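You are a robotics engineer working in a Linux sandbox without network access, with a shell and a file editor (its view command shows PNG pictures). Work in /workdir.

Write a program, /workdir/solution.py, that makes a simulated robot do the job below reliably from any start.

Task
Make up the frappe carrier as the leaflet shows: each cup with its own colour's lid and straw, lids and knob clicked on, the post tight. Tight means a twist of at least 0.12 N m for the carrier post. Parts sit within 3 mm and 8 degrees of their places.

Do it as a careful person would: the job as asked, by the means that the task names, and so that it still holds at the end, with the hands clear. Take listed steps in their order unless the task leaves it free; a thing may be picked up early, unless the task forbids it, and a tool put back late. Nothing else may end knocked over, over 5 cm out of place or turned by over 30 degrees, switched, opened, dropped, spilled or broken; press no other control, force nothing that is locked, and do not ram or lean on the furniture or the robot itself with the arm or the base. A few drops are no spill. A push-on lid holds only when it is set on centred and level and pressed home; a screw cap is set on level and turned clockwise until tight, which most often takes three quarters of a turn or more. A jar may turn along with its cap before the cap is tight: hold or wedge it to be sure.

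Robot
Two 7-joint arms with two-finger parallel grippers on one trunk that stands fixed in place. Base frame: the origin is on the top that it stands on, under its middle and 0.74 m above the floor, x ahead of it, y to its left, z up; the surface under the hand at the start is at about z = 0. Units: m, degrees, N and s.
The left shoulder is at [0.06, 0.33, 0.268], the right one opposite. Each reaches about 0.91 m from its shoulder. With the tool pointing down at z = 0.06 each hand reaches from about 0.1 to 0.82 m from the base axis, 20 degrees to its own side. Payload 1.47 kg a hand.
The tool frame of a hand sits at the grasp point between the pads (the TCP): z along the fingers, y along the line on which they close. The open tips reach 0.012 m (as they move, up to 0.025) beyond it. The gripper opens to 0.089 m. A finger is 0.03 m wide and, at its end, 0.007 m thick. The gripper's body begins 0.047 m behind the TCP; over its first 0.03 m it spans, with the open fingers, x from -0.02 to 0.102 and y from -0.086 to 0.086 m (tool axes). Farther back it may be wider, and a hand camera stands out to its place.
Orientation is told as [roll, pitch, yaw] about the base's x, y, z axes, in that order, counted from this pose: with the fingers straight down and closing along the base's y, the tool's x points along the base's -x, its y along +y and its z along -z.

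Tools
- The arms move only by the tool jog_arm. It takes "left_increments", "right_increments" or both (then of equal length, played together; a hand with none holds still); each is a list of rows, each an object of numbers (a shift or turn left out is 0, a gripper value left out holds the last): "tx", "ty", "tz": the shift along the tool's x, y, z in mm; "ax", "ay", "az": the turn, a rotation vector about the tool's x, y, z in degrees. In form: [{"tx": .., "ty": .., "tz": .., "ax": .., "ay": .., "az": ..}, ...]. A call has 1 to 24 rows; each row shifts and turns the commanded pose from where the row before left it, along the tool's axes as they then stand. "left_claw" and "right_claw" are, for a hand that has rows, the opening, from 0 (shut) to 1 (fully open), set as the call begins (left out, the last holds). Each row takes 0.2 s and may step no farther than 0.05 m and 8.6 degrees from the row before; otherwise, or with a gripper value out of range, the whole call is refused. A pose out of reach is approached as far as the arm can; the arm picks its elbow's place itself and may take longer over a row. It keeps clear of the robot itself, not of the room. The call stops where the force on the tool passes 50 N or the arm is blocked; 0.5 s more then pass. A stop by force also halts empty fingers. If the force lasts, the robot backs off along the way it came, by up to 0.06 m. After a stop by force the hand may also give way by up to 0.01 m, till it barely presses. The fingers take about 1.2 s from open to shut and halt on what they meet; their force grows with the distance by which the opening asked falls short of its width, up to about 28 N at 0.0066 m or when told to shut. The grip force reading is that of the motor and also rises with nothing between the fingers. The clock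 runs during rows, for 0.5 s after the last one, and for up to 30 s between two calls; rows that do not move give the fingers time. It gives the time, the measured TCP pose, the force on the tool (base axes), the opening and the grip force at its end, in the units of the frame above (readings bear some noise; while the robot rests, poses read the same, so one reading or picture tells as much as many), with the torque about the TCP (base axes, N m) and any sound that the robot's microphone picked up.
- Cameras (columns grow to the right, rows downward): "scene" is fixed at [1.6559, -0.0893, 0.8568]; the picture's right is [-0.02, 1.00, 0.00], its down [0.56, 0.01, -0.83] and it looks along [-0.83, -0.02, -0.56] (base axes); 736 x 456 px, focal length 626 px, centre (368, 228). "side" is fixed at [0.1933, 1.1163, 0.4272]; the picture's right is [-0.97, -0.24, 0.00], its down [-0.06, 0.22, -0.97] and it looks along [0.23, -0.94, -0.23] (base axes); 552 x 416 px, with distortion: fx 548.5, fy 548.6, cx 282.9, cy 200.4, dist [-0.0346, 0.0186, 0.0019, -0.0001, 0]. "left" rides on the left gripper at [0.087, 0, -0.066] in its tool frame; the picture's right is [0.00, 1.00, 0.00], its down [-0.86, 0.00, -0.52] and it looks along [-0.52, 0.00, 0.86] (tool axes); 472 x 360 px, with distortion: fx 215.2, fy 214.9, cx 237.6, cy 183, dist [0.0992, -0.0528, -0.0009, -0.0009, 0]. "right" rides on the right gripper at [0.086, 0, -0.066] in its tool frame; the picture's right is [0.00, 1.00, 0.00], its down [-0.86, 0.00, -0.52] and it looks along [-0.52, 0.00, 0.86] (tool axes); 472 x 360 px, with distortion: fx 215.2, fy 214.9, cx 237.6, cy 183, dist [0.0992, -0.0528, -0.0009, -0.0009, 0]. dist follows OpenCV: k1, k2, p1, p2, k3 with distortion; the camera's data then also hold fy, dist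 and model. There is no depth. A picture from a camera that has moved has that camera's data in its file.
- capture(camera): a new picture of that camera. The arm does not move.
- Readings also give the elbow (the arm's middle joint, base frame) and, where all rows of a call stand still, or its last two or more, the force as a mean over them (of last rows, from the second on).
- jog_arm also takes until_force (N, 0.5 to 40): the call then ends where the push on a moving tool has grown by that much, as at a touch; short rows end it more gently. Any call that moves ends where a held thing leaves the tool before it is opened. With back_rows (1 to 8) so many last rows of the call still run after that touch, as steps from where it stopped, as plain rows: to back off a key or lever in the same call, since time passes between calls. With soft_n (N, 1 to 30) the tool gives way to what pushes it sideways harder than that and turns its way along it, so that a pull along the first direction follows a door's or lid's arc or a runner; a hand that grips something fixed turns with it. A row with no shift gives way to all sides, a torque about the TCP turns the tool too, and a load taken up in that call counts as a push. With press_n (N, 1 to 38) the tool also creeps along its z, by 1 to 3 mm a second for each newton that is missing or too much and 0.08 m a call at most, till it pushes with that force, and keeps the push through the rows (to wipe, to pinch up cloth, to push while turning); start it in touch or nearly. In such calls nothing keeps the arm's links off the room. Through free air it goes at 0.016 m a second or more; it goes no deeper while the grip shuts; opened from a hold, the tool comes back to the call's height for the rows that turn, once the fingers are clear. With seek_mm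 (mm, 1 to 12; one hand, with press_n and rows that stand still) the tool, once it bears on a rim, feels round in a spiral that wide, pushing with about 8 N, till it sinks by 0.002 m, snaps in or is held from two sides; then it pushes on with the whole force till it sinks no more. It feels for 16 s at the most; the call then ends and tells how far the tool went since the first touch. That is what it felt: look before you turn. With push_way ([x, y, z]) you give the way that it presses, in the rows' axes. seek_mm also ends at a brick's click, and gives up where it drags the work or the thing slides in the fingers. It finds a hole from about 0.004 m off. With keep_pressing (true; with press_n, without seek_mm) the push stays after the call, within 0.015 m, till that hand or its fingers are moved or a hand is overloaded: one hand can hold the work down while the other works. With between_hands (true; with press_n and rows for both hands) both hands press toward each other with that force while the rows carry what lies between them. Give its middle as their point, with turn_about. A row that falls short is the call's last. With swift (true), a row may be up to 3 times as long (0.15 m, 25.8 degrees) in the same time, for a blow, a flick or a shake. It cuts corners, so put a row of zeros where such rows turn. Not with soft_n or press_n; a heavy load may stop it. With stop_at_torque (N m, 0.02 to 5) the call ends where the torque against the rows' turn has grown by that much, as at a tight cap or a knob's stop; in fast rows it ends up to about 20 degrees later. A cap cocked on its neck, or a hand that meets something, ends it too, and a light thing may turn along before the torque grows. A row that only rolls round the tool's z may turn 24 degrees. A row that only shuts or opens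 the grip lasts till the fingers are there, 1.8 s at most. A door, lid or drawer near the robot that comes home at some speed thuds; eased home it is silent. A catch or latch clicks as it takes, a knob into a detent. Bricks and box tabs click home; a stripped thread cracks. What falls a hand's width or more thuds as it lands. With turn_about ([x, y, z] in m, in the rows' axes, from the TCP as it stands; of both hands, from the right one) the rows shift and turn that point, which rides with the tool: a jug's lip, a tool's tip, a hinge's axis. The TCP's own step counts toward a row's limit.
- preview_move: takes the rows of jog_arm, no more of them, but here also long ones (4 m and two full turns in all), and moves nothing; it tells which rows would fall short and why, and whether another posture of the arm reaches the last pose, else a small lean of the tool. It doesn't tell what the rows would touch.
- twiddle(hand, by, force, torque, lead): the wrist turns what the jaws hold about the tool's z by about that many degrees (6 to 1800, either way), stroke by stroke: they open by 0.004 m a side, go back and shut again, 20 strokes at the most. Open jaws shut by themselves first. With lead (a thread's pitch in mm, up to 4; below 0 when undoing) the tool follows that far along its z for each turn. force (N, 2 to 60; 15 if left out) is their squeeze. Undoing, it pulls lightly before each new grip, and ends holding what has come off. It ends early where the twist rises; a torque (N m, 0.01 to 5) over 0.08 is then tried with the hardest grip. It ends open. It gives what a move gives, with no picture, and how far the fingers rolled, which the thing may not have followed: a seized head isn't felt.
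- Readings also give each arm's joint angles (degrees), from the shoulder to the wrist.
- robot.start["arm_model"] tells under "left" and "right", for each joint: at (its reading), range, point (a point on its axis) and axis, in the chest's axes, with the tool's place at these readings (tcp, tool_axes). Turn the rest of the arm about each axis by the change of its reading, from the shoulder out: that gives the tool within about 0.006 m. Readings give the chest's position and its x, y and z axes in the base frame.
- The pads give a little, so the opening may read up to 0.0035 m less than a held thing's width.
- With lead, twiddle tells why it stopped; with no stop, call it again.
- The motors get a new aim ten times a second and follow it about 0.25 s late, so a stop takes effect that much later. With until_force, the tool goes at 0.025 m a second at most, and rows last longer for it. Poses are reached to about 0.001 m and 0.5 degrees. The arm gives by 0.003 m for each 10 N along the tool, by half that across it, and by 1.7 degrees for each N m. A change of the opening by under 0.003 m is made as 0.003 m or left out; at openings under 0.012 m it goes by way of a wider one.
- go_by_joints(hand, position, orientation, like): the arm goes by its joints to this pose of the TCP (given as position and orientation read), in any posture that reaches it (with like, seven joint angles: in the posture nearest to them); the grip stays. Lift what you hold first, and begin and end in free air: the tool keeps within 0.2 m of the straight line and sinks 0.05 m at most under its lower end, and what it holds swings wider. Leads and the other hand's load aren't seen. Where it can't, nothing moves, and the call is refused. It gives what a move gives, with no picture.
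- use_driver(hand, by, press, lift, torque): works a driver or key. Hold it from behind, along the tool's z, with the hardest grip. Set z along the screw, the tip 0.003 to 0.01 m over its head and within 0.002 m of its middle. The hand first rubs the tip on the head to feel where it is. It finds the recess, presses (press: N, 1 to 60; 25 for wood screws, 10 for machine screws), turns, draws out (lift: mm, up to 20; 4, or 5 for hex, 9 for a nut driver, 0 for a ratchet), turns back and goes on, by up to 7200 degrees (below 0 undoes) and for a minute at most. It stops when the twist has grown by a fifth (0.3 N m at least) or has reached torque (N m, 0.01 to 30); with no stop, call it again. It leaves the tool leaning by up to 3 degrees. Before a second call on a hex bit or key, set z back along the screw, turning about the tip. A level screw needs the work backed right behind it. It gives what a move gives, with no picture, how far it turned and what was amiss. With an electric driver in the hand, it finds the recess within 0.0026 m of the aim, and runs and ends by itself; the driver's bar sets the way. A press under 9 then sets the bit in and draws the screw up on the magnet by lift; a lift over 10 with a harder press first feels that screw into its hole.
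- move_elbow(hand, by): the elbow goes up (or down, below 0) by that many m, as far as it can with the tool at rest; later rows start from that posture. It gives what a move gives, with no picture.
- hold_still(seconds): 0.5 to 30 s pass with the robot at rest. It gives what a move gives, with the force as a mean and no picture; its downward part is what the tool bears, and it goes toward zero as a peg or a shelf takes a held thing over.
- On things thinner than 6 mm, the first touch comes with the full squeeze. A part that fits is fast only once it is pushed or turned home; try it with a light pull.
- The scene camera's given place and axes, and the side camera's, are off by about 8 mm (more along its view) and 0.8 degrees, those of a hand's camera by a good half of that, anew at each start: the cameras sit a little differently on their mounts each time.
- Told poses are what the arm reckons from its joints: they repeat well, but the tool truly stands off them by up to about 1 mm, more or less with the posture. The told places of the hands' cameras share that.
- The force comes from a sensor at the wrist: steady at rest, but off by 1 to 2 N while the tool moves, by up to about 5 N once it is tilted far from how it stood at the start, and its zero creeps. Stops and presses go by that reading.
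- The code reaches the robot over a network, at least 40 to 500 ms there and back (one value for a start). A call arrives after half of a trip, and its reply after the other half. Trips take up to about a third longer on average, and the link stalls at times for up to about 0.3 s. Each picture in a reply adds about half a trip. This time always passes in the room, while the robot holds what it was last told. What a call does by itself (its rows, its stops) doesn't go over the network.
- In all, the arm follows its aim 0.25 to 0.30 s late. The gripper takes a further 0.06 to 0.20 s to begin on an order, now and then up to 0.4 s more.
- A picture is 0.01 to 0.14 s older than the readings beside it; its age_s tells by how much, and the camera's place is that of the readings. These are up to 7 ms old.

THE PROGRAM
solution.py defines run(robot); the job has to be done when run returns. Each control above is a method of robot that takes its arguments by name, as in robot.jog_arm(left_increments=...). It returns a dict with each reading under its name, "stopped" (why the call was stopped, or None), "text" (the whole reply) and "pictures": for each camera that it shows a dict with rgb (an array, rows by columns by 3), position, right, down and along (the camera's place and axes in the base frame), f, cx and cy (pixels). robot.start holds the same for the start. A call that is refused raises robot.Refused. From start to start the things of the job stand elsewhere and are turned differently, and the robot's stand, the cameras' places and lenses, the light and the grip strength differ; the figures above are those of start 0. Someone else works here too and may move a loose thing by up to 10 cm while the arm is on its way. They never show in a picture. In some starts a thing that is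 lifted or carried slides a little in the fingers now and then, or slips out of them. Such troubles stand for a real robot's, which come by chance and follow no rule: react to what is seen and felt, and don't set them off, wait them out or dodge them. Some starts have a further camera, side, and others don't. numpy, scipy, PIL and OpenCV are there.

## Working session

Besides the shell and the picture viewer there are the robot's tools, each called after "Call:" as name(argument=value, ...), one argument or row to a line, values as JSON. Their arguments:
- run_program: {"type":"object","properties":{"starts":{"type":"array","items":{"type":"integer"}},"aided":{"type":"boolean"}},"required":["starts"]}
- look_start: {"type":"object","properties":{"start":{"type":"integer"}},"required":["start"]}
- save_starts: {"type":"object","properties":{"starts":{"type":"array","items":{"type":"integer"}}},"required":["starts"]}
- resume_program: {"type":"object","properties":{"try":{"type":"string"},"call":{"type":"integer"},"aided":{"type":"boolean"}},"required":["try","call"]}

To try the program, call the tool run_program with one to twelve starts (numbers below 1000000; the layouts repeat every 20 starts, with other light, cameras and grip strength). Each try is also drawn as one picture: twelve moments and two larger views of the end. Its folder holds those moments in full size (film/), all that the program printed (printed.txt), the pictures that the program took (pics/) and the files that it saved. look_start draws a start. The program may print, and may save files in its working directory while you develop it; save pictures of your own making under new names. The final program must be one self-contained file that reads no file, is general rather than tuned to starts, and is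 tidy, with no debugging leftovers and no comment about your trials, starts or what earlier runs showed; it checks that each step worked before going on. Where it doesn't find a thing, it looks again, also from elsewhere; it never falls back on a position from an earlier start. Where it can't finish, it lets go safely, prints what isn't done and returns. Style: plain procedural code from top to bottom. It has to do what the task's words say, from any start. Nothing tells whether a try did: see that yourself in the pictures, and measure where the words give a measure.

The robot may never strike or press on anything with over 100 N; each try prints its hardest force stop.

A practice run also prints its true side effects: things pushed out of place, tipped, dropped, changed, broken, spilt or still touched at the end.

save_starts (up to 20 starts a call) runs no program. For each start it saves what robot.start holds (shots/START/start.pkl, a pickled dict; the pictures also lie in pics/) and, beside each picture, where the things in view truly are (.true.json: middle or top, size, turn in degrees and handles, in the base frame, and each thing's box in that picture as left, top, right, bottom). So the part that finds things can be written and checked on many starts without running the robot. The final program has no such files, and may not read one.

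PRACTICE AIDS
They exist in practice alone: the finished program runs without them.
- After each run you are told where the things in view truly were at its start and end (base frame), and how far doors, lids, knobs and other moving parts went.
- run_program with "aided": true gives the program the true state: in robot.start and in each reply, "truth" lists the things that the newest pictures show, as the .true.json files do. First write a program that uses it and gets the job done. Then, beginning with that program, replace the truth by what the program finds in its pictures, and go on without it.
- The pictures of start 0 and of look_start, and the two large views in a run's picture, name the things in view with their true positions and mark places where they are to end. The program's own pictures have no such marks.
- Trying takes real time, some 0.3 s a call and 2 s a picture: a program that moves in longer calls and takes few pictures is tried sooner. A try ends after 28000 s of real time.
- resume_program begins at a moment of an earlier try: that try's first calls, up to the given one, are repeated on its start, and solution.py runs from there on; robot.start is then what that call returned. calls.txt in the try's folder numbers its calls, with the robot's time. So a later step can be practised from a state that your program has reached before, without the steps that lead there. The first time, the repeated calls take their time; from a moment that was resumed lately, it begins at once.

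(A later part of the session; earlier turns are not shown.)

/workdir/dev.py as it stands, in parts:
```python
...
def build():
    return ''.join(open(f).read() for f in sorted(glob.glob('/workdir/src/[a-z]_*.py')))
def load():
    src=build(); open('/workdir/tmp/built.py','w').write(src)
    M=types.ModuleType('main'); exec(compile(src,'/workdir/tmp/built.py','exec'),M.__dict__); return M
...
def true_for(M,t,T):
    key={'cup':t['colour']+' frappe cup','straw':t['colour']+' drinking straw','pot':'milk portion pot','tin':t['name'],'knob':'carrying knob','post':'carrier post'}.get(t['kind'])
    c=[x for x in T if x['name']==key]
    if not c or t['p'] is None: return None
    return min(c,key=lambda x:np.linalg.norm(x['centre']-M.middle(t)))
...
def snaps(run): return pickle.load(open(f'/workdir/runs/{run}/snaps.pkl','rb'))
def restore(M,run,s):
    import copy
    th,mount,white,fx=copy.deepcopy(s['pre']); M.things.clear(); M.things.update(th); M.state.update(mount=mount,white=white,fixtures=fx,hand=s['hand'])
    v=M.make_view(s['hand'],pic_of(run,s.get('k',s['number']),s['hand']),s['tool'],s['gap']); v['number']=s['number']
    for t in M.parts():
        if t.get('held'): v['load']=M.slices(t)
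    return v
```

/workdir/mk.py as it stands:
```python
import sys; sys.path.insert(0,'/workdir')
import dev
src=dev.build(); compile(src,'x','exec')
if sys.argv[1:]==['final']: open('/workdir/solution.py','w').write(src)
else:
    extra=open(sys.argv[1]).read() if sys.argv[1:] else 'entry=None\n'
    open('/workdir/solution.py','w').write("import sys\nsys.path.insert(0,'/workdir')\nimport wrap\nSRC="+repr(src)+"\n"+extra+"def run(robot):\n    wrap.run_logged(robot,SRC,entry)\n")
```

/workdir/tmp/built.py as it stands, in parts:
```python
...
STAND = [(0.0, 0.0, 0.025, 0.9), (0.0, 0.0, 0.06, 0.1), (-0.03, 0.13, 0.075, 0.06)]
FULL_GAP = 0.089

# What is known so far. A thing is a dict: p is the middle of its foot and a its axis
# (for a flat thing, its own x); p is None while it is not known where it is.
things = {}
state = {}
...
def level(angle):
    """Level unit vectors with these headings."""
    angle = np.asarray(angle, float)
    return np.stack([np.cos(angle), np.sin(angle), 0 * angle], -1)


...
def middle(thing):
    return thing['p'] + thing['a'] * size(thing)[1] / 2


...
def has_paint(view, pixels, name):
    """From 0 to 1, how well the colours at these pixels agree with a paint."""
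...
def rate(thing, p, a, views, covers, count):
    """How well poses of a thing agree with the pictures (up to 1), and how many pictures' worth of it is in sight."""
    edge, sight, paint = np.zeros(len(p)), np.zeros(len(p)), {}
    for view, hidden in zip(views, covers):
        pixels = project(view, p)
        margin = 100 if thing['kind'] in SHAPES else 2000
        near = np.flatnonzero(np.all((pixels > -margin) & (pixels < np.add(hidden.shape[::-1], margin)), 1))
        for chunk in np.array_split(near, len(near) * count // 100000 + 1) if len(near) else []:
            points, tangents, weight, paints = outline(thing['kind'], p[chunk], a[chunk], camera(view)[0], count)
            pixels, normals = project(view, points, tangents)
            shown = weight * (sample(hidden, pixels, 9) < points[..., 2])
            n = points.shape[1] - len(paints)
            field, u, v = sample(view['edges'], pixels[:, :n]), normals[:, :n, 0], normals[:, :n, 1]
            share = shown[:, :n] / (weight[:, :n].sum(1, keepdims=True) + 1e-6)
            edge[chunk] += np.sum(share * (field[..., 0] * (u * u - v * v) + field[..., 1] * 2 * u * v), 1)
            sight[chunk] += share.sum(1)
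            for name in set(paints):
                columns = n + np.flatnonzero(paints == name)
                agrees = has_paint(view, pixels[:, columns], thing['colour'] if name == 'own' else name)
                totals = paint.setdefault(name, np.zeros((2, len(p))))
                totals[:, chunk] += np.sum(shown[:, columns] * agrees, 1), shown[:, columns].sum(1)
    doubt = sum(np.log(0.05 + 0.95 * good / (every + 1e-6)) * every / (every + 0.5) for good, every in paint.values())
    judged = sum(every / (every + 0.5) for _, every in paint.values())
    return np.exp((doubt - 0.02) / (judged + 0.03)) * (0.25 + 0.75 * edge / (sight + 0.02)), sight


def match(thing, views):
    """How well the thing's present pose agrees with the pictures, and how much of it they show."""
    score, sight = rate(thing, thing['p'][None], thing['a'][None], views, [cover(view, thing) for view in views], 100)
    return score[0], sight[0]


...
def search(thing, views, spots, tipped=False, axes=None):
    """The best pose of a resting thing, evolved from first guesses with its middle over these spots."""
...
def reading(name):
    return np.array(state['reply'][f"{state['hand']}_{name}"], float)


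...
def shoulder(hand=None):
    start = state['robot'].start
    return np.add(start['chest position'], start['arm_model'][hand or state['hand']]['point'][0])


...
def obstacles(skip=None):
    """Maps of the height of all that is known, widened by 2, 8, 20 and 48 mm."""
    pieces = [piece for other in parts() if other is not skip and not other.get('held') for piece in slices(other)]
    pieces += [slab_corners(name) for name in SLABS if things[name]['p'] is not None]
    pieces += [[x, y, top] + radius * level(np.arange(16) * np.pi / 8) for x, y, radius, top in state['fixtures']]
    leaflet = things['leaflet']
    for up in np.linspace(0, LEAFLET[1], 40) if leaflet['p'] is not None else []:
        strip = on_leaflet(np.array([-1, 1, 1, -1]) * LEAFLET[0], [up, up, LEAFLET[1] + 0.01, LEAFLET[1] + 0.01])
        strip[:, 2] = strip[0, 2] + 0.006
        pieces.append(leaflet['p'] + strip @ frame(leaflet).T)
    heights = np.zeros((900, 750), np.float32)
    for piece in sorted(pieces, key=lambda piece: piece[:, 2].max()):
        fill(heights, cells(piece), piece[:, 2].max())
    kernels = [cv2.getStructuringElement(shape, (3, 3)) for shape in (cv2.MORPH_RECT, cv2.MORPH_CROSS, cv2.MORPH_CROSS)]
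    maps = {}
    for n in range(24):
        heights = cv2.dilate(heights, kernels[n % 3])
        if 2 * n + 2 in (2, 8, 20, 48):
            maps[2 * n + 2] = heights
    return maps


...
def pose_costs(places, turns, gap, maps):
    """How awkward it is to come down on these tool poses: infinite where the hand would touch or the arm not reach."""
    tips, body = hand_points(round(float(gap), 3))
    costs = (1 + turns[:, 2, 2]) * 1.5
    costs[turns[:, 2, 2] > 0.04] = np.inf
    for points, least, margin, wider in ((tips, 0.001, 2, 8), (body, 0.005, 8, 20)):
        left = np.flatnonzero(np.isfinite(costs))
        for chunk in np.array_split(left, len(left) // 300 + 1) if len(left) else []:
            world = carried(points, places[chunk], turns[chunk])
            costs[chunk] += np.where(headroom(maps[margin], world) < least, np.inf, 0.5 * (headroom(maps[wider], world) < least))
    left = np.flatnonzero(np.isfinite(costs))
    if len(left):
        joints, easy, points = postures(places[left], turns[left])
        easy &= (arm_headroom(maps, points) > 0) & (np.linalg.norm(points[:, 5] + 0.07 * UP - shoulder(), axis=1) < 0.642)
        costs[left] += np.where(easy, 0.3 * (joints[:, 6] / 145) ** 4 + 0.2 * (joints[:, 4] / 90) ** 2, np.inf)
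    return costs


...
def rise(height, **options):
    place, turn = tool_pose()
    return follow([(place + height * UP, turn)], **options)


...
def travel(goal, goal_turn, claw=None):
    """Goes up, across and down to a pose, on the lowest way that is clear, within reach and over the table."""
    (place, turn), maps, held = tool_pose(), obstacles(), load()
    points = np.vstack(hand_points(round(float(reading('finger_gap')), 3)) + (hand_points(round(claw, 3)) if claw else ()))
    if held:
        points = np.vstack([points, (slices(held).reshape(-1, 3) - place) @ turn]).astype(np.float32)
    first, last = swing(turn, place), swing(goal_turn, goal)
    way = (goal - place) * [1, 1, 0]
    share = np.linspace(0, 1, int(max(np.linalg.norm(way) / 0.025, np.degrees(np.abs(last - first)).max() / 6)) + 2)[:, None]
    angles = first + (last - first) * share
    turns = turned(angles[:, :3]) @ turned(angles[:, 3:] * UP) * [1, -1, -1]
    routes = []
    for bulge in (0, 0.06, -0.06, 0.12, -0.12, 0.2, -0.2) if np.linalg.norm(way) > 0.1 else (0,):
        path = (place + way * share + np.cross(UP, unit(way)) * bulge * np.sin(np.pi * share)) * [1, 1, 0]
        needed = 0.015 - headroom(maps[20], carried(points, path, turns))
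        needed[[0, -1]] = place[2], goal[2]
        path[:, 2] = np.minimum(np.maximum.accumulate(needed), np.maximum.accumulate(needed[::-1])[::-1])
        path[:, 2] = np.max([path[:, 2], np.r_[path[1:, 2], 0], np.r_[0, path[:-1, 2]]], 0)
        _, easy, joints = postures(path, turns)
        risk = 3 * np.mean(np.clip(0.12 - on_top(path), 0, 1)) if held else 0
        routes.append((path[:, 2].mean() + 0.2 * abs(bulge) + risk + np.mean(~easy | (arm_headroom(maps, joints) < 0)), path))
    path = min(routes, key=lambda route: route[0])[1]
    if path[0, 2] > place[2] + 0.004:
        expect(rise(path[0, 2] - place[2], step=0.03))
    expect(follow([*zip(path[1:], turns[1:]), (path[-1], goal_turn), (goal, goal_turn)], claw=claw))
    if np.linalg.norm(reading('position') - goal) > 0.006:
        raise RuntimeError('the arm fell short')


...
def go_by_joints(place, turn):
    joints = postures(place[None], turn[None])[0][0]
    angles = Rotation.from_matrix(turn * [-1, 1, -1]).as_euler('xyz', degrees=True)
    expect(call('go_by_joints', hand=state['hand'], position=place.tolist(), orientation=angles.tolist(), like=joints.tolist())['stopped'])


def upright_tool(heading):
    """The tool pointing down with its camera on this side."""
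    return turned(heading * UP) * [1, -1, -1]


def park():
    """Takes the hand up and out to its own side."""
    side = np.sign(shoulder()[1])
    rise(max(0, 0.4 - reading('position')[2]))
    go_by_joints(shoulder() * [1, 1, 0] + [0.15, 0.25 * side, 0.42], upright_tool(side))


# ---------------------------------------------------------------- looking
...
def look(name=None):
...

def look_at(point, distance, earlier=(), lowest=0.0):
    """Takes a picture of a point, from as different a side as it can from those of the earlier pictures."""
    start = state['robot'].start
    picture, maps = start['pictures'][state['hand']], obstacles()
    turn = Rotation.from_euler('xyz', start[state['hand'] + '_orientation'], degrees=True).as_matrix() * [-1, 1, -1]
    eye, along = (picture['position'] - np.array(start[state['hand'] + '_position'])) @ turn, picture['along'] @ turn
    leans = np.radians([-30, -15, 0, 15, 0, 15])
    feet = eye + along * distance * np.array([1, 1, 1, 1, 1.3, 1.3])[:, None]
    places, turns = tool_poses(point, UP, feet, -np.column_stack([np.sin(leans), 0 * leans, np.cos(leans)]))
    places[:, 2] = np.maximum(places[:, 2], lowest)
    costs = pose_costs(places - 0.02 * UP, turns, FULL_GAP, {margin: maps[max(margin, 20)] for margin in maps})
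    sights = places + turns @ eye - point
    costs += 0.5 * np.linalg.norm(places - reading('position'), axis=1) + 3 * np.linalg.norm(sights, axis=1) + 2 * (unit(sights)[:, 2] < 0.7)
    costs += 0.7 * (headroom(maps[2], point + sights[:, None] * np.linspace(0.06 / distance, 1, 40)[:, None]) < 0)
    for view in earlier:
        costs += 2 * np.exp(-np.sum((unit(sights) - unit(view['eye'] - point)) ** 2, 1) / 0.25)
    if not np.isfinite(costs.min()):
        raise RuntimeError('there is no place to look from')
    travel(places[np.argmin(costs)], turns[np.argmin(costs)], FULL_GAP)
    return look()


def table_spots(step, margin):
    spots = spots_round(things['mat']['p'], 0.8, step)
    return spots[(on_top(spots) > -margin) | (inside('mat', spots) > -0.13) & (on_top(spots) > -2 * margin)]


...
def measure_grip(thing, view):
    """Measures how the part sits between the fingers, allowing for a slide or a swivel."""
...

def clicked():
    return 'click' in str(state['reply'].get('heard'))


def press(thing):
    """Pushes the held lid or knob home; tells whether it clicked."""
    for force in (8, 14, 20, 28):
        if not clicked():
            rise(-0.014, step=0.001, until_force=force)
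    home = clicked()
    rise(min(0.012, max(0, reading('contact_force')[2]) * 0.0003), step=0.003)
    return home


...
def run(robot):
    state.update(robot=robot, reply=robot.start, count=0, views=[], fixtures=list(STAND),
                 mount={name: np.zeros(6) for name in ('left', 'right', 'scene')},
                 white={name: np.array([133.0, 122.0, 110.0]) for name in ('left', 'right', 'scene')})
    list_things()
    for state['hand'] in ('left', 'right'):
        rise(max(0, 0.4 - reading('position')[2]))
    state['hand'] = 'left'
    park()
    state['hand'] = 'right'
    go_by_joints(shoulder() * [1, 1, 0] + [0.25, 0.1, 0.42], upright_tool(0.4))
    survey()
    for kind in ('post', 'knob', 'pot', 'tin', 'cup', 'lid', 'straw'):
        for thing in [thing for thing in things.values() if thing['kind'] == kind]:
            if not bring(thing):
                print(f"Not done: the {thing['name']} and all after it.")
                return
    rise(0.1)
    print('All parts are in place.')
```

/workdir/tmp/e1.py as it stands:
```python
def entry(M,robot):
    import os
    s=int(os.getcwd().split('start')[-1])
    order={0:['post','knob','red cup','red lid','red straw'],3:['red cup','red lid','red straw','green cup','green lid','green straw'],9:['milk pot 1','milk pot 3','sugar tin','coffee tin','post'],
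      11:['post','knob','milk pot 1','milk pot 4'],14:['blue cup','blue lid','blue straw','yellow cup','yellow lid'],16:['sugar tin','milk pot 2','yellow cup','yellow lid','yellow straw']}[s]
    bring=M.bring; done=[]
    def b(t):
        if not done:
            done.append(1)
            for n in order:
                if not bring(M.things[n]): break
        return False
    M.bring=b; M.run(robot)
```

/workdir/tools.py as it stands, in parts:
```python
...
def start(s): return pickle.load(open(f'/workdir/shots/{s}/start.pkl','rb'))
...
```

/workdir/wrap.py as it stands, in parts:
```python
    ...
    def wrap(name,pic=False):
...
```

View /workdir/tmp/a.png

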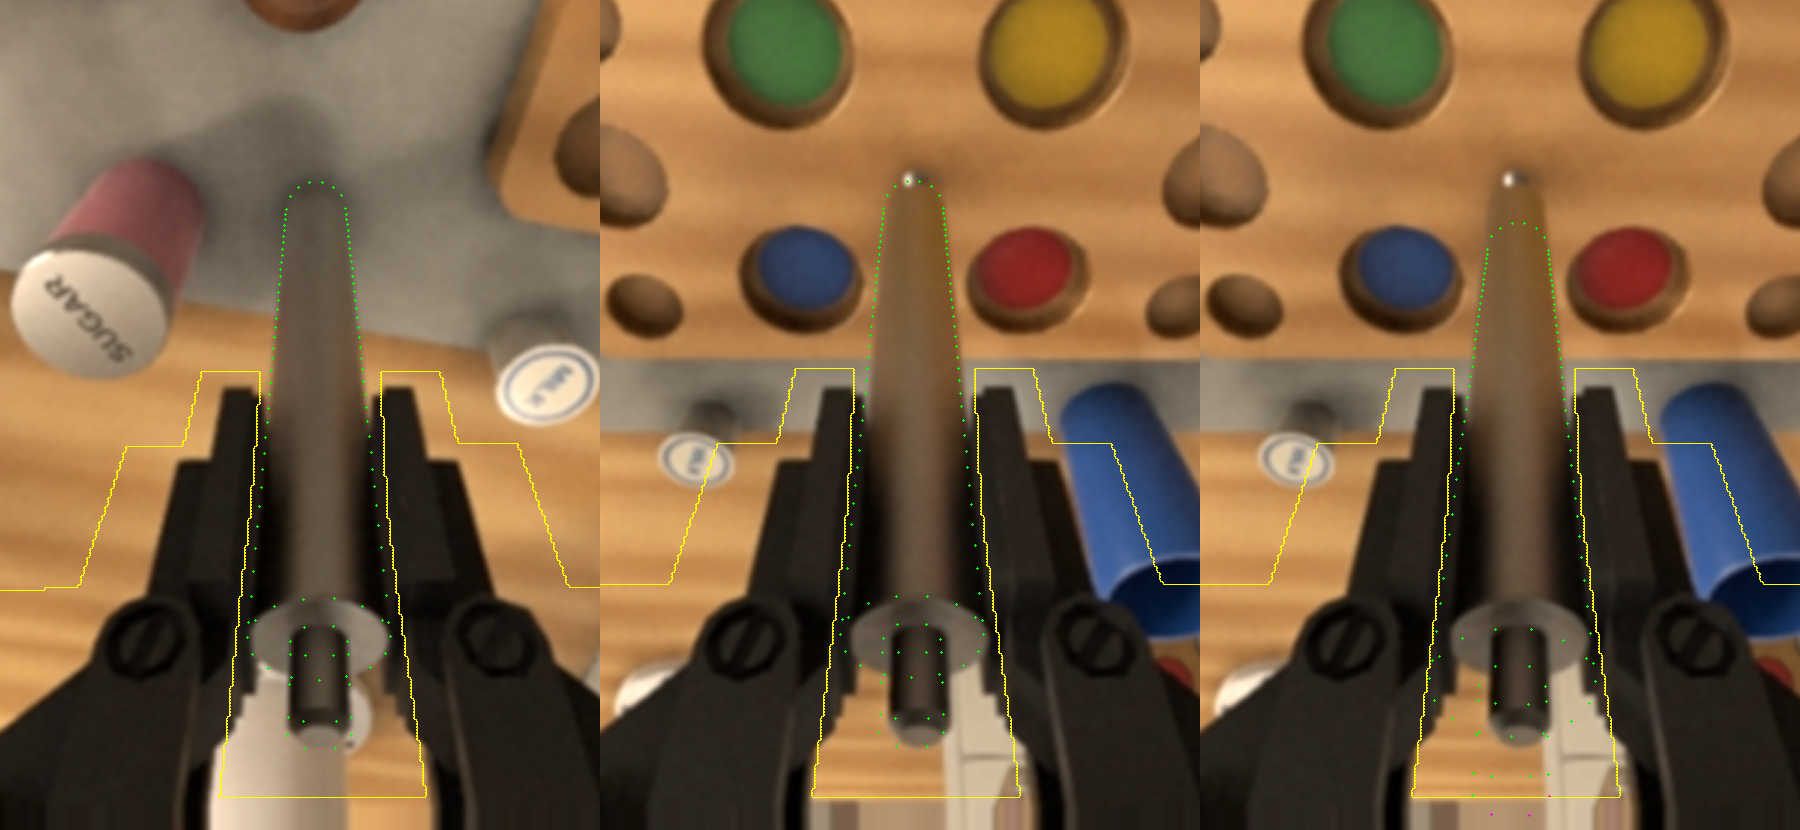

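```bash
cd /workdir && cat > ed.py <<'E'
def sub(f,a,b,n=1):
    f='/workdir/src/'+{'a':'a_kit','b':'b_see','c':'c_arm','d':'d_look','e':'e_job'}[f]+'.py' if len(f)==1 else f
    s=open(f).read(); assert s.count(a)==n,(f,a,s.count(a)); open(f,'w').write(s.replace(a,b))
def func(f,name,new):
    import re
    f='/workdir/src/'+{'a':'a_kit','b':'b_see','c':'c_arm','d':'d_look','e':'e_job'}[f]+'.py'
    s=open(f).read(); m=re.search(r'^def %s\(.*?(?=\n\n\n|\Z)'%name,s,re.S|re.M); assert m,name
    tail=s[m.end():]; new=new.strip('\n')
    open(f,'w').write(s[:m.start()]+(new+(tail or '\n') if new else tail.lstrip('\n')))
E
python3 - <<'E'
from ed import *
sub('b',"""                agrees = has_paint(view, pixels[:, columns], thing['colour'] if name == 'own' else name)
""","""                colour = thing['colour'] if name == 'own' else name
                agrees = 1 if colour == 'grey' and thing.get('held') else has_paint(view, pixels[:, columns], colour)
""")
func('e','clicked','''
def clicked():
    return any(sound in str(state['reply'].get('heard')) for sound in ('click', 'snap'))
''')
E
cat > tmp/g2.py <<'E'
from dev import *
M=load()
for run in sys.argv[1:]:
  last=None
  for s in snaps(run):
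    if s['what']=='measure_grip':
        v=restore(M,run,s); t=M.things[s['name']]
        q=true_for(M,t,s['truth']); b=t['held']
        e=lambda: ((M.middle(t)-q['centre'])@s['tool'][1]*1000).round(1) if q else ''
        e0=e(); m0=M.match(t,[v])[0]; m=M.measure_grip(t,v)
        print(run,s['number'],t['name'],'%.2f>%.2f'%(m0,m),e0,e(),'moved',((t['held'][0]-b[0])*1000).round(1),np.degrees(t['held'][1]-b[1]).round(1)[:2])
E
export OMP_NUM_THREADS=1 OPENBLAS_NUM_THREADS=1; python3 tmp/g2.py 008_start11 008_start3 008_start14
cat > tmp/e2.py <<'E'
def entry(M,robot):
    import pickle,numpy as np
    for d in ({'tx':40},{'tx':-40},{'ty':40},{'ty':-40},{'tz':40},{'tz':-40},{'az':8},{'az':-8},{'ay':8},{'ay':-8},{'ax':8},{'ax':-8}):
        r=robot.__class__.__getattr__ and ROB[0].preview_move(right_increments=[d]*3)
        M.log(d,r['text'][-300:].replace('\n',' | '))
    r=ROB[0].jog_arm(right_increments=[{'az':8}]*6); M.log(r['text'].replace('\n',' | '))
    r=ROB[0].jog_arm(right_increments=[{'ty':30}]*4); M.log(r['text'].replace('\n',' | '))
    r=ROB[0].jog_arm(right_increments=[{'tx':-30}]*4); M.log(r['text'].replace('\n',' | '))
ROB=[]
_r=wrap.run_logged
def rl(robot,s,e): ROB.append(robot); _r(robot,s,e)
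wrap.run_logged=rl
E
python3 mk.py tmp/e2.py
```

```text
008_start11 13 post 0.57>0.60 [-0.4  0.   0. ] [-1.2 -0.1  0.3] moved [0.1 0.2 0.3] [-0.7 -0.2]
008_start11 14 post 0.51>0.66 [-0.8 -1.2  0.3] [-1.7 -0.4  0.4] moved [-0.9  0.8  0.1] [0.  0.1]
008_start3 13 red cup 0.79>0.79 [-0.3  0.1  1. ] [0.3 0.3 0.7] moved [ 0.6  0.2 -0.3] [ 0.1 -0. ]
008_start3 14 red cup 0.72>0.79 [0.8 0.  1.2] [ 0.8 -0.6  0.7] moved [ 0.9 -0.6 -0.6] [-1.1 -0. ]
008_start3 17 red lid 0.66>0.68   moved [ 0.3 -0.4 -0.4] [0.3 0.2]
008_start3 18 red lid 0.66>0.67   moved [-0.   0.1 -0.2] [0. 0.]
008_start3 19 red lid 0.59>0.60   moved [-0.3  0.2 -0.6] [0.6 0. ]
008_start3 20 red lid 0.59>0.60   moved [0.1 0.3 0.4] [-0.5 -0. ]
008_start3 21 red lid 0.42>0.56   moved [-4.4 -0.3  7.6] [7.2 0.2]
008_start3 22 red lid 0.52>0.53   moved [ 0.2 -0.3  0.3] [0.  0.1]
008_start3 23 red lid 0.51>0.59   moved [ 0.3 -0.2 -2.2] [1.1 0.1]
008_start3 24 red lid 0.60>0.60   moved [ 0.5 -0.  -0.5] [0.  0.1]
008_start3 25 red lid 0.50>0.60   moved [-1.8 -0.3  0.2] [4.4 0.2]
008_start14 16 blue cup 0.73>0.77 [-0.5 -0.1  0.1] [-0.3 -0.2 -0.4] moved [ 0.9  0.1 -0.5] [-0.9 -0.2]
008_start14 17 blue cup 0.74>0.76 [-1.1  0.3 -0.2] [-0.7 -0.2 -0.4] moved [ 0.7 -0.5 -0.2] [-0.3  0.1]
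008_start14 20 blue lid 0.70>0.70   moved [-0.3 -0.   0.3] [ 0.5 -0.1]
008_start14 21 blue lid 0.61>0.62   moved [-0.2 -0.5 -0.1] [0.1 0.2]
008_start14 22 blue lid 0.56>0.58   moved [-0.2  0.  -0.6] [ 0.7 -0.1]
008_start14 23 blue lid 0.58>0.59   moved [0.4 0.1 0.2] [-0.4 -0. ]
008_start14 24 blue lid 0.59>0.59   moved [ 0.4 -0.3  0.2] [-0.6  0.1]
008_start14 25 blue lid 0.59>0.59   moved [0.3 0.1 0. ] [-0.9 -0.1]
008_start14 26 blue lid 0.57>0.58   moved [-0.1 -0.  -0. ] [-0.3  0.1]
008_start14 27 blue lid 0.41>0.49   moved [-3.  -0.2  3.6] [ 2. -0.]
008_start14 28 blue lid 0.51>0.52   moved [-0.3 -0.1  0.2] [ 0.1 -0. ]
008_start14 29 blue lid 0.51>0.51   moved [ 0.2  0.1 -0.1] [-0.1 -0. ]
008_start14 30 blue lid 0.55>0.58   moved [ 1.   0.  -0.4] [-0.4  0. ]
```

Call:
resume_program(
  try="008_start0",
  call=30,
)

```text
start 0: the program ran to its end; ended at 97 s after 15 calls; force stops 0; side effects: none; picture: runs/009_start0/film.png
truly, at the start (base frame, m): red frappe cup middle [0.616, -0.285, 0.058], turned -110.0 degrees; red drinking straw middle [0.271, 0.09, 0.085], turned 135.0 degrees; blue frappe cup middle [0.52, -0.3, 0.058], turned 133.0 degrees; blue drinking straw middle [0.22, 0.141, 0.085], turned 135.0 degrees; yellow frappe cup middle [0.454, -0.252, 0.058], turned -169.0 degrees; yellow drinking straw middle [0.296, 0.064, 0.085], turned 135.0 degrees; green frappe cup middle [0.628, -0.404, 0.058], turned -20.0 degrees; green drinking straw middle [0.245, 0.115, 0.085], turned 135.0 degrees; milk portion pot middle [0.357, -0.148, 0.022], turned -130.0 degrees; milk portion pot middle [0.536, 0.037, 0.022], turned 30.0 degrees; milk portion pot middle [0.284, 0.192, 0.022], turned 168.0 degrees; milk portion pot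 middle [0.214, 0.067, 0.022], turned 115.0 degrees; coffee tin middle [0.392, 0.143, 0.042], turned -57.0 degrees; sugar tin middle [0.368, 0.032, 0.042], turned -162.0 degrees; carrier post middle [0.301, -0.039, 0.089], turned 135.0 degrees; carrying knob middle [0.267, 0.012, 0.025], turned -108.0 degrees
truly, at the end (base frame, m): red frappe cup middle [0.616, -0.285, 0.058], turned -110.0 degrees; red drinking straw middle [0.271, 0.09, 0.085], turned 135.0 degrees; blue frappe cup middle [0.52, -0.3, 0.058], turned 133.0 degrees; blue drinking straw middle [0.22, 0.141, 0.085], turned 135.0 degrees; yellow frappe cup middle [0.454, -0.252, 0.058], turned -169.0 degrees; yellow drinking straw middle [0.296, 0.064, 0.085], turned 135.0 degrees; green frappe cup middle [0.628, -0.404, 0.058], turned -20.0 degrees; green drinking straw middle [0.245, 0.115, 0.085], turned 135.0 degrees; milk portion pot middle [0.357, -0.148, 0.022], turned -130.0 degrees; milk portion pot middle [0.536, 0.037, 0.022], turned 30.0 degrees; milk portion pot middle [0.284, 0.192, 0.022], turned 168.0 degrees; milk portion pot middle [0.214, 0.067, 0.022], turned 115.0 degrees; coffee tin middle [0.392, 0.143, 0.042], turned -57.0 degrees; sugar tin middle [0.368, 0.032, 0.042], turned -162.0 degrees; carrier post middle [0.301, -0.039, 0.089], turned 135.0 degrees; carrying knob middle [0.267, 0.012, 0.025], turned -108.0 degrees
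```

```bash
cd /workdir && head -12 runs/009_start0/log.txt | cut -c1-330; tail -4 runs/009_start0/log.txt | sed 's/left_[^|]*|//g' | cut -c1-700; ./L 008_start14 30 50 | grep -v "pot\|straw\|lid\|cup 0" | head -40 | cut -c1-150
```

```text
   0    0.0 {'tx': 40} right hand would fall short: row 1, 2, 3 (row 1: the arm would meet the other arm; short by 0.04 m and 0.0 degrees; no clear posture reaches the last pose from here)
   0    0.0 {'tx': -40} every row is in reach
   0    0.0 {'ty': 40} every row is in reach
   0    0.0 {'ty': -40} right hand would fall short: row 1, 2, 3 (row 1: the arm would meet the other arm; short by 0.04 m and 0.0 degrees; another posture of the arm reaches the last pose)
   0    0.0 {'tz': 40} every row is in reach
   0    0.0 {'tz': -40} every row is in reach
   0    0.0 {'az': 8} every row is in reach
   0    0.0 {'az': -8} right hand would fall short: row 1, 2, 3 (row 1: the arm would meet the other arm; short by 0.0 m and 8.0 degrees; no clear posture reaches the last pose from here; it does with the tool turned by [-5.0, 14.0, 0.0] degrees about the base axes)
   0    0.0 {'ay': 8} every row is in reach
   0    0.0 {'ay': -8} right hand would fall short: row 1, 2, 3 (row 1: the arm would meet the other arm; short by 0.0 m and 8.0 degrees; no clear posture reaches the last pose from here; it does with the tool turned by [3.0, 29.0, -9.0] degrees about the base axes)
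   0    0.0 {'ax': 8} every row is in reach
   0    0.0 {'ax': -8} right hand would fall short: row 1, 2, 3 (row 1: the arm would meet the other arm; short by 0.0 m and 8.0 degrees; no clear posture reaches the last pose from here; it does with the tool turned by [0.0, 14.0, 4.0] degrees about the base axes)
   0    0.0 clock: 93.2 |         right_position: [0.2541, 0.17, 0.2303] | right_orientation: [-0.1, -0.1, -96.0] | right_contact_force: [-0.2, 0.4, 0.1] | right_ft_torque: [-0.05, -0.01, 0.0] | right_finger_gap: 0.0887 | right_gripper_force: 0.0 | right_joint angles: [36.3, 15.4, 36.4, 100.5, -9.8, 67.4, -8.4] | right_elbow: [0.1368, -0.2352, 0.539] | right joints allow a turn about the tool's z of: [190.0, -40.0] | chest position: [0.0001, -0.0, 0.2681] | chest axes: [[1.0, 0.0, 0.0], [0.0, 1.0, 0.0], [0.0, 0.0, 1.0]]
   0    0.0 clock: 94.8 |         right_position: [0.3744, 0.1577, 0.2301] | right_orientation: [-0.3, -0.1, -95.8] | right_contact_force: [0.1, 0.1, 0.2] | right_ft_torque: [-0.02, 0.02, 0.01] | right_finger_gap: 0.0887 | right_gripper_force: 0.0 | right_joint angles: [31.7, 24.5, 31.8, 88.1, -13.1, 71.3, -18.8] | right_elbow: [0.1831, -0.2209, 0.5159] | right joints allow a turn about the tool's z of: [200.0, -180.0] | chest position: [0.0001, -0.0, 0.2681] | chest axes: [[1.0, 0.0, 0.0], [0.0, 1.0, 0.0], [0.0, 0.0, 1.0]]
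   0    0.0 clock: 96.6 |         right_position: [0.3618, 0.0381, 0.23] | right_orientation: [-0.1, 0.1, -95.9] | right_contact_force: [0.2, 0.1, 0.2] | right_ft_torque: [-0.01, 0.03, 0.0] | right_finger_gap: 0.0887 | right_gripper_force: 0.0 | right_joint angles: [19.9, 1.5, 31.0, 115.1, -0.7, 63.6, -32.9] | right_elbow: [0.1, -0.2871, 0.56] | right joints allow a turn about the tool's z of: [200.0, -140.0] | chest position: [0.0001, -0.0, 0.2681] | chest axes: [[1.0, 0.0, 0.0], [0.0, 1.0, 0.0], [0.0, 0.0, 1.0]]
   0    0.0 END cpu 1 real 19
 30 81.5 > j 20 {'claw': 1.0} [0.3376,-0.0414,0.2299] [-0.1,-15.0,89.9] gap 0.0887 F [-0.1,0.4,0.1] 
 31 86.2 = look_at v11 
 31 86.2 = survey None cpu 47.2
 31 86.2 mount {'left': [0.0,0.0,0.0,0.0,0.0,0.0],'right': [5.8,-1.1,8.3,-1.5,9.1,-2.3],'scene': [-3.3,8.7,-11.9,-14.8,9.8,11.9]} {'left': array([133.
 31 86.2 carrier 0.00 ([0.5048,-0.102,0.0],[-0.7064,0.7078,0.0])
 31 86.2 mat 0.49 ([0.5153,-0.0916,-0.0],[-0.706,0.7082,0.0])
 31 86.2 leaflet 0.58 ([0.5072,-0.4445,-0.0],[-0.557,0.8305,-0.0])
 31 86.2 rack 0.00 ([0.2574,0.1029,0.0],[-0.7074,0.7069,-0.0])
 31 86.2 sugar tin 0.65 p [0.3954 0.064 0.0087] tilt 0.0 ERR [-0.6 -0. 0.7] tt 0
 31 86.2 coffee tin 0.74 p [0.3421 0.0395 0.0086] tilt 0.0 ERR [-0.9 0.5 0.6] tt 0
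 31 86.2 knob 0.53 p [ 0.2566 -0.0106 0.0081] tilt 0.0 ERR [-0.4 0.4 -0.4] tt 0
 31 86.2 post 0.66 p [ 0.2997 -0.0384 0.0082] tilt 0.0 ERR [-1.3 0.6 0.2] tt 0
 31 86.2 bring blue cup
 31 86.2 take blue cup
 31 86.2 = plan ([0.5393,-0.3278,0.1097],..,0.0550,None) blue cup p [ 0.5393 -0.3278 0.0079] tilt 0.0 ERR [-0.7 0.2 -0.1] tt 0 
 32 86.2 > j 18 {'claw': 0.78} [0.5397,-0.3278,0.1687] [0.1,-0.2,174.4] gap 0.0688 F [0.1,0.3,0.3] 
 33 120.6 look_at [0.5397,-0.328,0.0579] 0.2000
 34 120.6 > j 23 {'claw': 1.0} [0.5315,-0.314,0.1633] [0.0,-0.1,-60.0] gap 0.0887 F [0.1,0.3,0.2] 
 35 126.6 = look_at v13 
 35 126.6 look_at [0.5397,-0.328,0.0579] 0.2000
 36 126.6 > j 20 {'claw': 1.0} [0.5338,-0.3295,0.1625] [-0.3,-0.2,-178.2] gap 0.0887 F [0.0,0.1,0.3] 
 37 131.8 > j 20 {'claw': 1.0} [0.5352,-0.3438,0.1625] [0.1,-0.2,75.1] gap 0.0887 F [0.3,0.2,0.3] 
 38 136.5 = look_at v14 
 38 136.5 = locate False blue cup p [ 0.5398 -0.328 0.0079] tilt 0.0 ERR [-0.2 -0. -0.1] tt 0 m 0.86/1.0 v14 cpu 2.8
 38 136.5 = plan ([0.5398,-0.328,0.1097],..,0.0550,None) blue cup p [ 0.5398 -0.328 0.0079] tilt 0.0 ERR [-0.2 -0. -0.1] tt 0 
 39 136.5 > j 21 {'claw': 0.78} [0.5402,-0.3272,0.1701] [0.1,-0.1,-174.0] gap 0.0688 F [0.2,0.4,0.5] 
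 40 144.4 = locate True blue cup p [ 0.5395 -0.3277 0.0079] tilt 0.0 ERR [-0.5 0.3 -0.1] tt 0 m 0.84/1.0 v15 
 41 144.4 > j 1 [0.5398,-0.3283,0.1641] [0.1,-0.1,-174.0] gap 0.0688 F [0.2,0.5,0.6] 
 42 146.5 > j 9 {'uf': 5} [0.5393,-0.3274,0.1226] [-0.3,0.2,-174.5] gap 0.0688 F [0.1,0.1,0.5] 
 43 149.0 > j 5 {'uf': 5} [0.5398,-0.3278,0.1095] [0.1,-0.1,-174.0] gap 0.0688 F [0.0,0.5,0.5] 
 44 150.6 > j 1 {'claw': 0.0} [0.5398,-0.3278,0.1096] [0.1,-0.1,-174.0] gap 0.0543 F [-0.1,0.4,0.6] 
 45 152.6 = measure_grip 0.7710 blue cup p [ 0.5404 -0.328 0.0084] tilt 0.9 held [ 0.8 0.1 101.2] 0.9 ERR [-0.4 0.2 0.4] tt 0 m 0.77/1.0 v16 
 45 152.6 = take None blue cup p [ 0.5404 -0.328 0.0084] tilt 0.9 held [ 0.8 0.1 101.2] 0.9 ERR [-0.4 0.2 0.4] tt 0 cpu 7.6
 45 152.6 put_in blue cup
 45 152.6 line_up blue cup
 46 152.6 > j 2 [0.5394,-0.3277,0.1431] [0.1,-0.1,-174.0] gap 0.0543 F [0.1,0.5,-0.4] 
 47 155.4 > j 12 [0.4423,-0.1007,0.1675] [-0.2,-0.8,-165.0] gap 0.0543 F [0.1,0.4,-0.2] 
 48 158.5 > j 5 {'uf': 5} [0.4418,-0.1006,0.1424] [-0.2,-0.8,-165.1] gap 0.0543 F [0.1,0.1,0.0] 
 49 160.2 = measure_grip 0.7553 blue cup p [ 0.4417 -0.0998 0.0414] tilt 0.5 held [ 1.5 -0.4 101. ] 1.3 ERR [-0.7 -0. 0.4] tt 1 m 0.76/1.0 v17 
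 49 160.2 = measure_carrier True m 0.85/0.6 v17 c [ 0.5049 -0.1021] 134.98 
```

View /workdir/runs/009_start0/film.png

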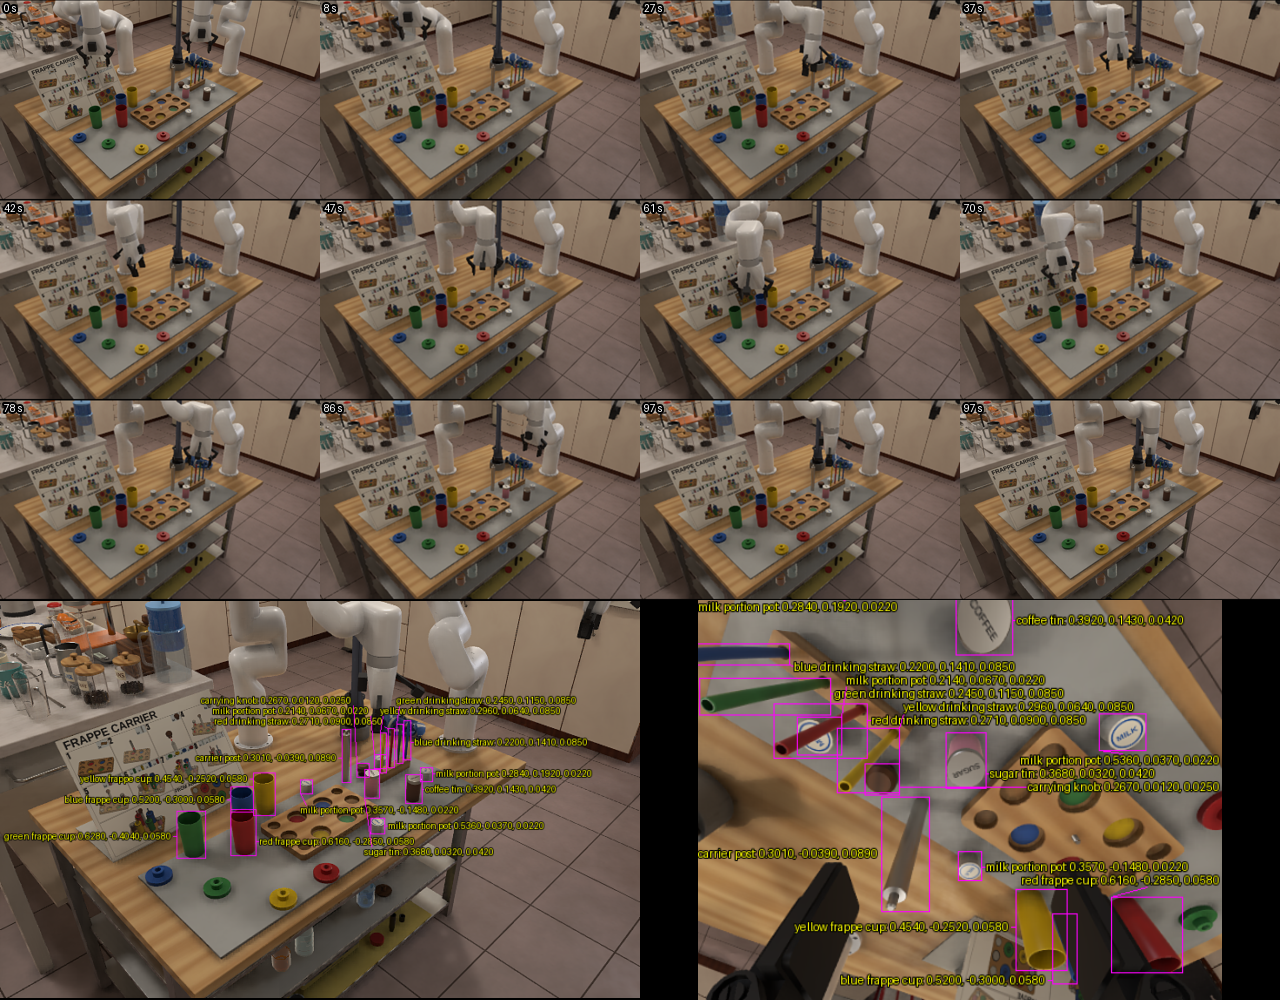

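```bash
cd /workdir && grep -h "snap\|click" runs/008_start14/log.txt | cut -c1-200; python3 - <<'E'
from ed import *
import pickle
st=pickle.load(open('shots/0/start.pkl','rb')); print(st['arm_model']['left']['range'])
func('c','park','''
def park():
    """Takes the hand up, out to its own side and back."""
    side = np.sign(shoulder()[1])
    rise(max(0, 0.4 - reading('position')[2]))
    go_by_joints(shoulder() * [1, 1, 0] + 0.4 * level(2.2 * side) + 0.42 * UP, upright_tool(2.2 * side))
''')
sub('c',"""    pieces += [[x, y, top] + radius * level(np.arange(16) * np.pi / 8) for x, y, radius, top in state['fixtures']]
""","""    other_arm = (*shoulder(OTHER[state['hand']])[:2], 0.1, 0.65)
    pieces += [[x, y, top] + radius * level(np.arange(16) * np.pi / 8) for x, y, radius, top in state['fixtures'] + [other_arm]]
""")
sub('a',"FULL_GAP = 0.089\n","FULL_GAP = 0.089\nOTHER = {'left': 'right', 'right': 'left'}\n")
sub('c',"""    costs[turns[:, 2, 2] > 0.04] = np.inf
""","""    costs[turns[:, 2, 2] > 0.04] = np.inf
    for hand, place, turn in state['barred']:
        near = (np.linalg.norm((places - place) * [1, 1, 0.4], axis=1) < 0.04) & (np.sum(turns * turn, (1, 2)) > 2.7)
        costs[near & (hand == state['hand'])] = np.inf
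""")
sub('c',"""        raise RuntimeError('the arm fell short')
""","""        state['barred'].append((state['hand'], goal, goal_turn))
        raise RuntimeError('the arm fell short')
""")
sub('e',"views=[], fixtures","views=[], barred=[], fixtures")
sub('d',"""    if not np.isfinite(costs.min()):
        raise RuntimeError('there is no place to look from')
    travel(places[np.argmin(costs)], turns[np.argmin(costs)], FULL_GAP)
    return look()
""","""    if not np.isfinite(costs.min()):
        raise RuntimeError('there is no place to look from')
    try:
        travel(places[np.argmin(costs)], turns[np.argmin(costs)], FULL_GAP)
    except RuntimeError:
        if not tries:
            raise
        return look_at(point, distance, earlier, lowest, tries - 1)
    return look()
""")
sub('d',"def look_at(point, distance, earlier=(), lowest=0.0):","def look_at(point, distance, earlier=(), lowest=0.0, tries=3):")
sub('e',"""    for force in (8, 14, 20, 28):
        if not clicked():
            rise(-0.014, step=0.001, until_force=force)
""","""    for force in (13, 20, 28, 36):
        if not clicked():
            rise(-0.006 - 0.0006 * force, step=0.0012, until_force=force)
""")
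E
python3 mk.py tmp/e1.py
```

```text
  72  206.1    > jog_arm 15 {'until_force': 20} [0.4386, -0.1012, 0.1471] [-0.1, 11.1, -164.9] gap 0.0256 F [-0.3, 0.1, 1.7] q [4, -6, 28, 140, -1, 34, 18] snap STOP stopped in row 15 (right hand): th
[[-175.0, 175.0], [-116.0, 118.0], [-175.0, 175.0], [-3.0, 181.0], [-175.0, 175.0], [-95.0, 178.0], [-175.0, 175.0]]
```

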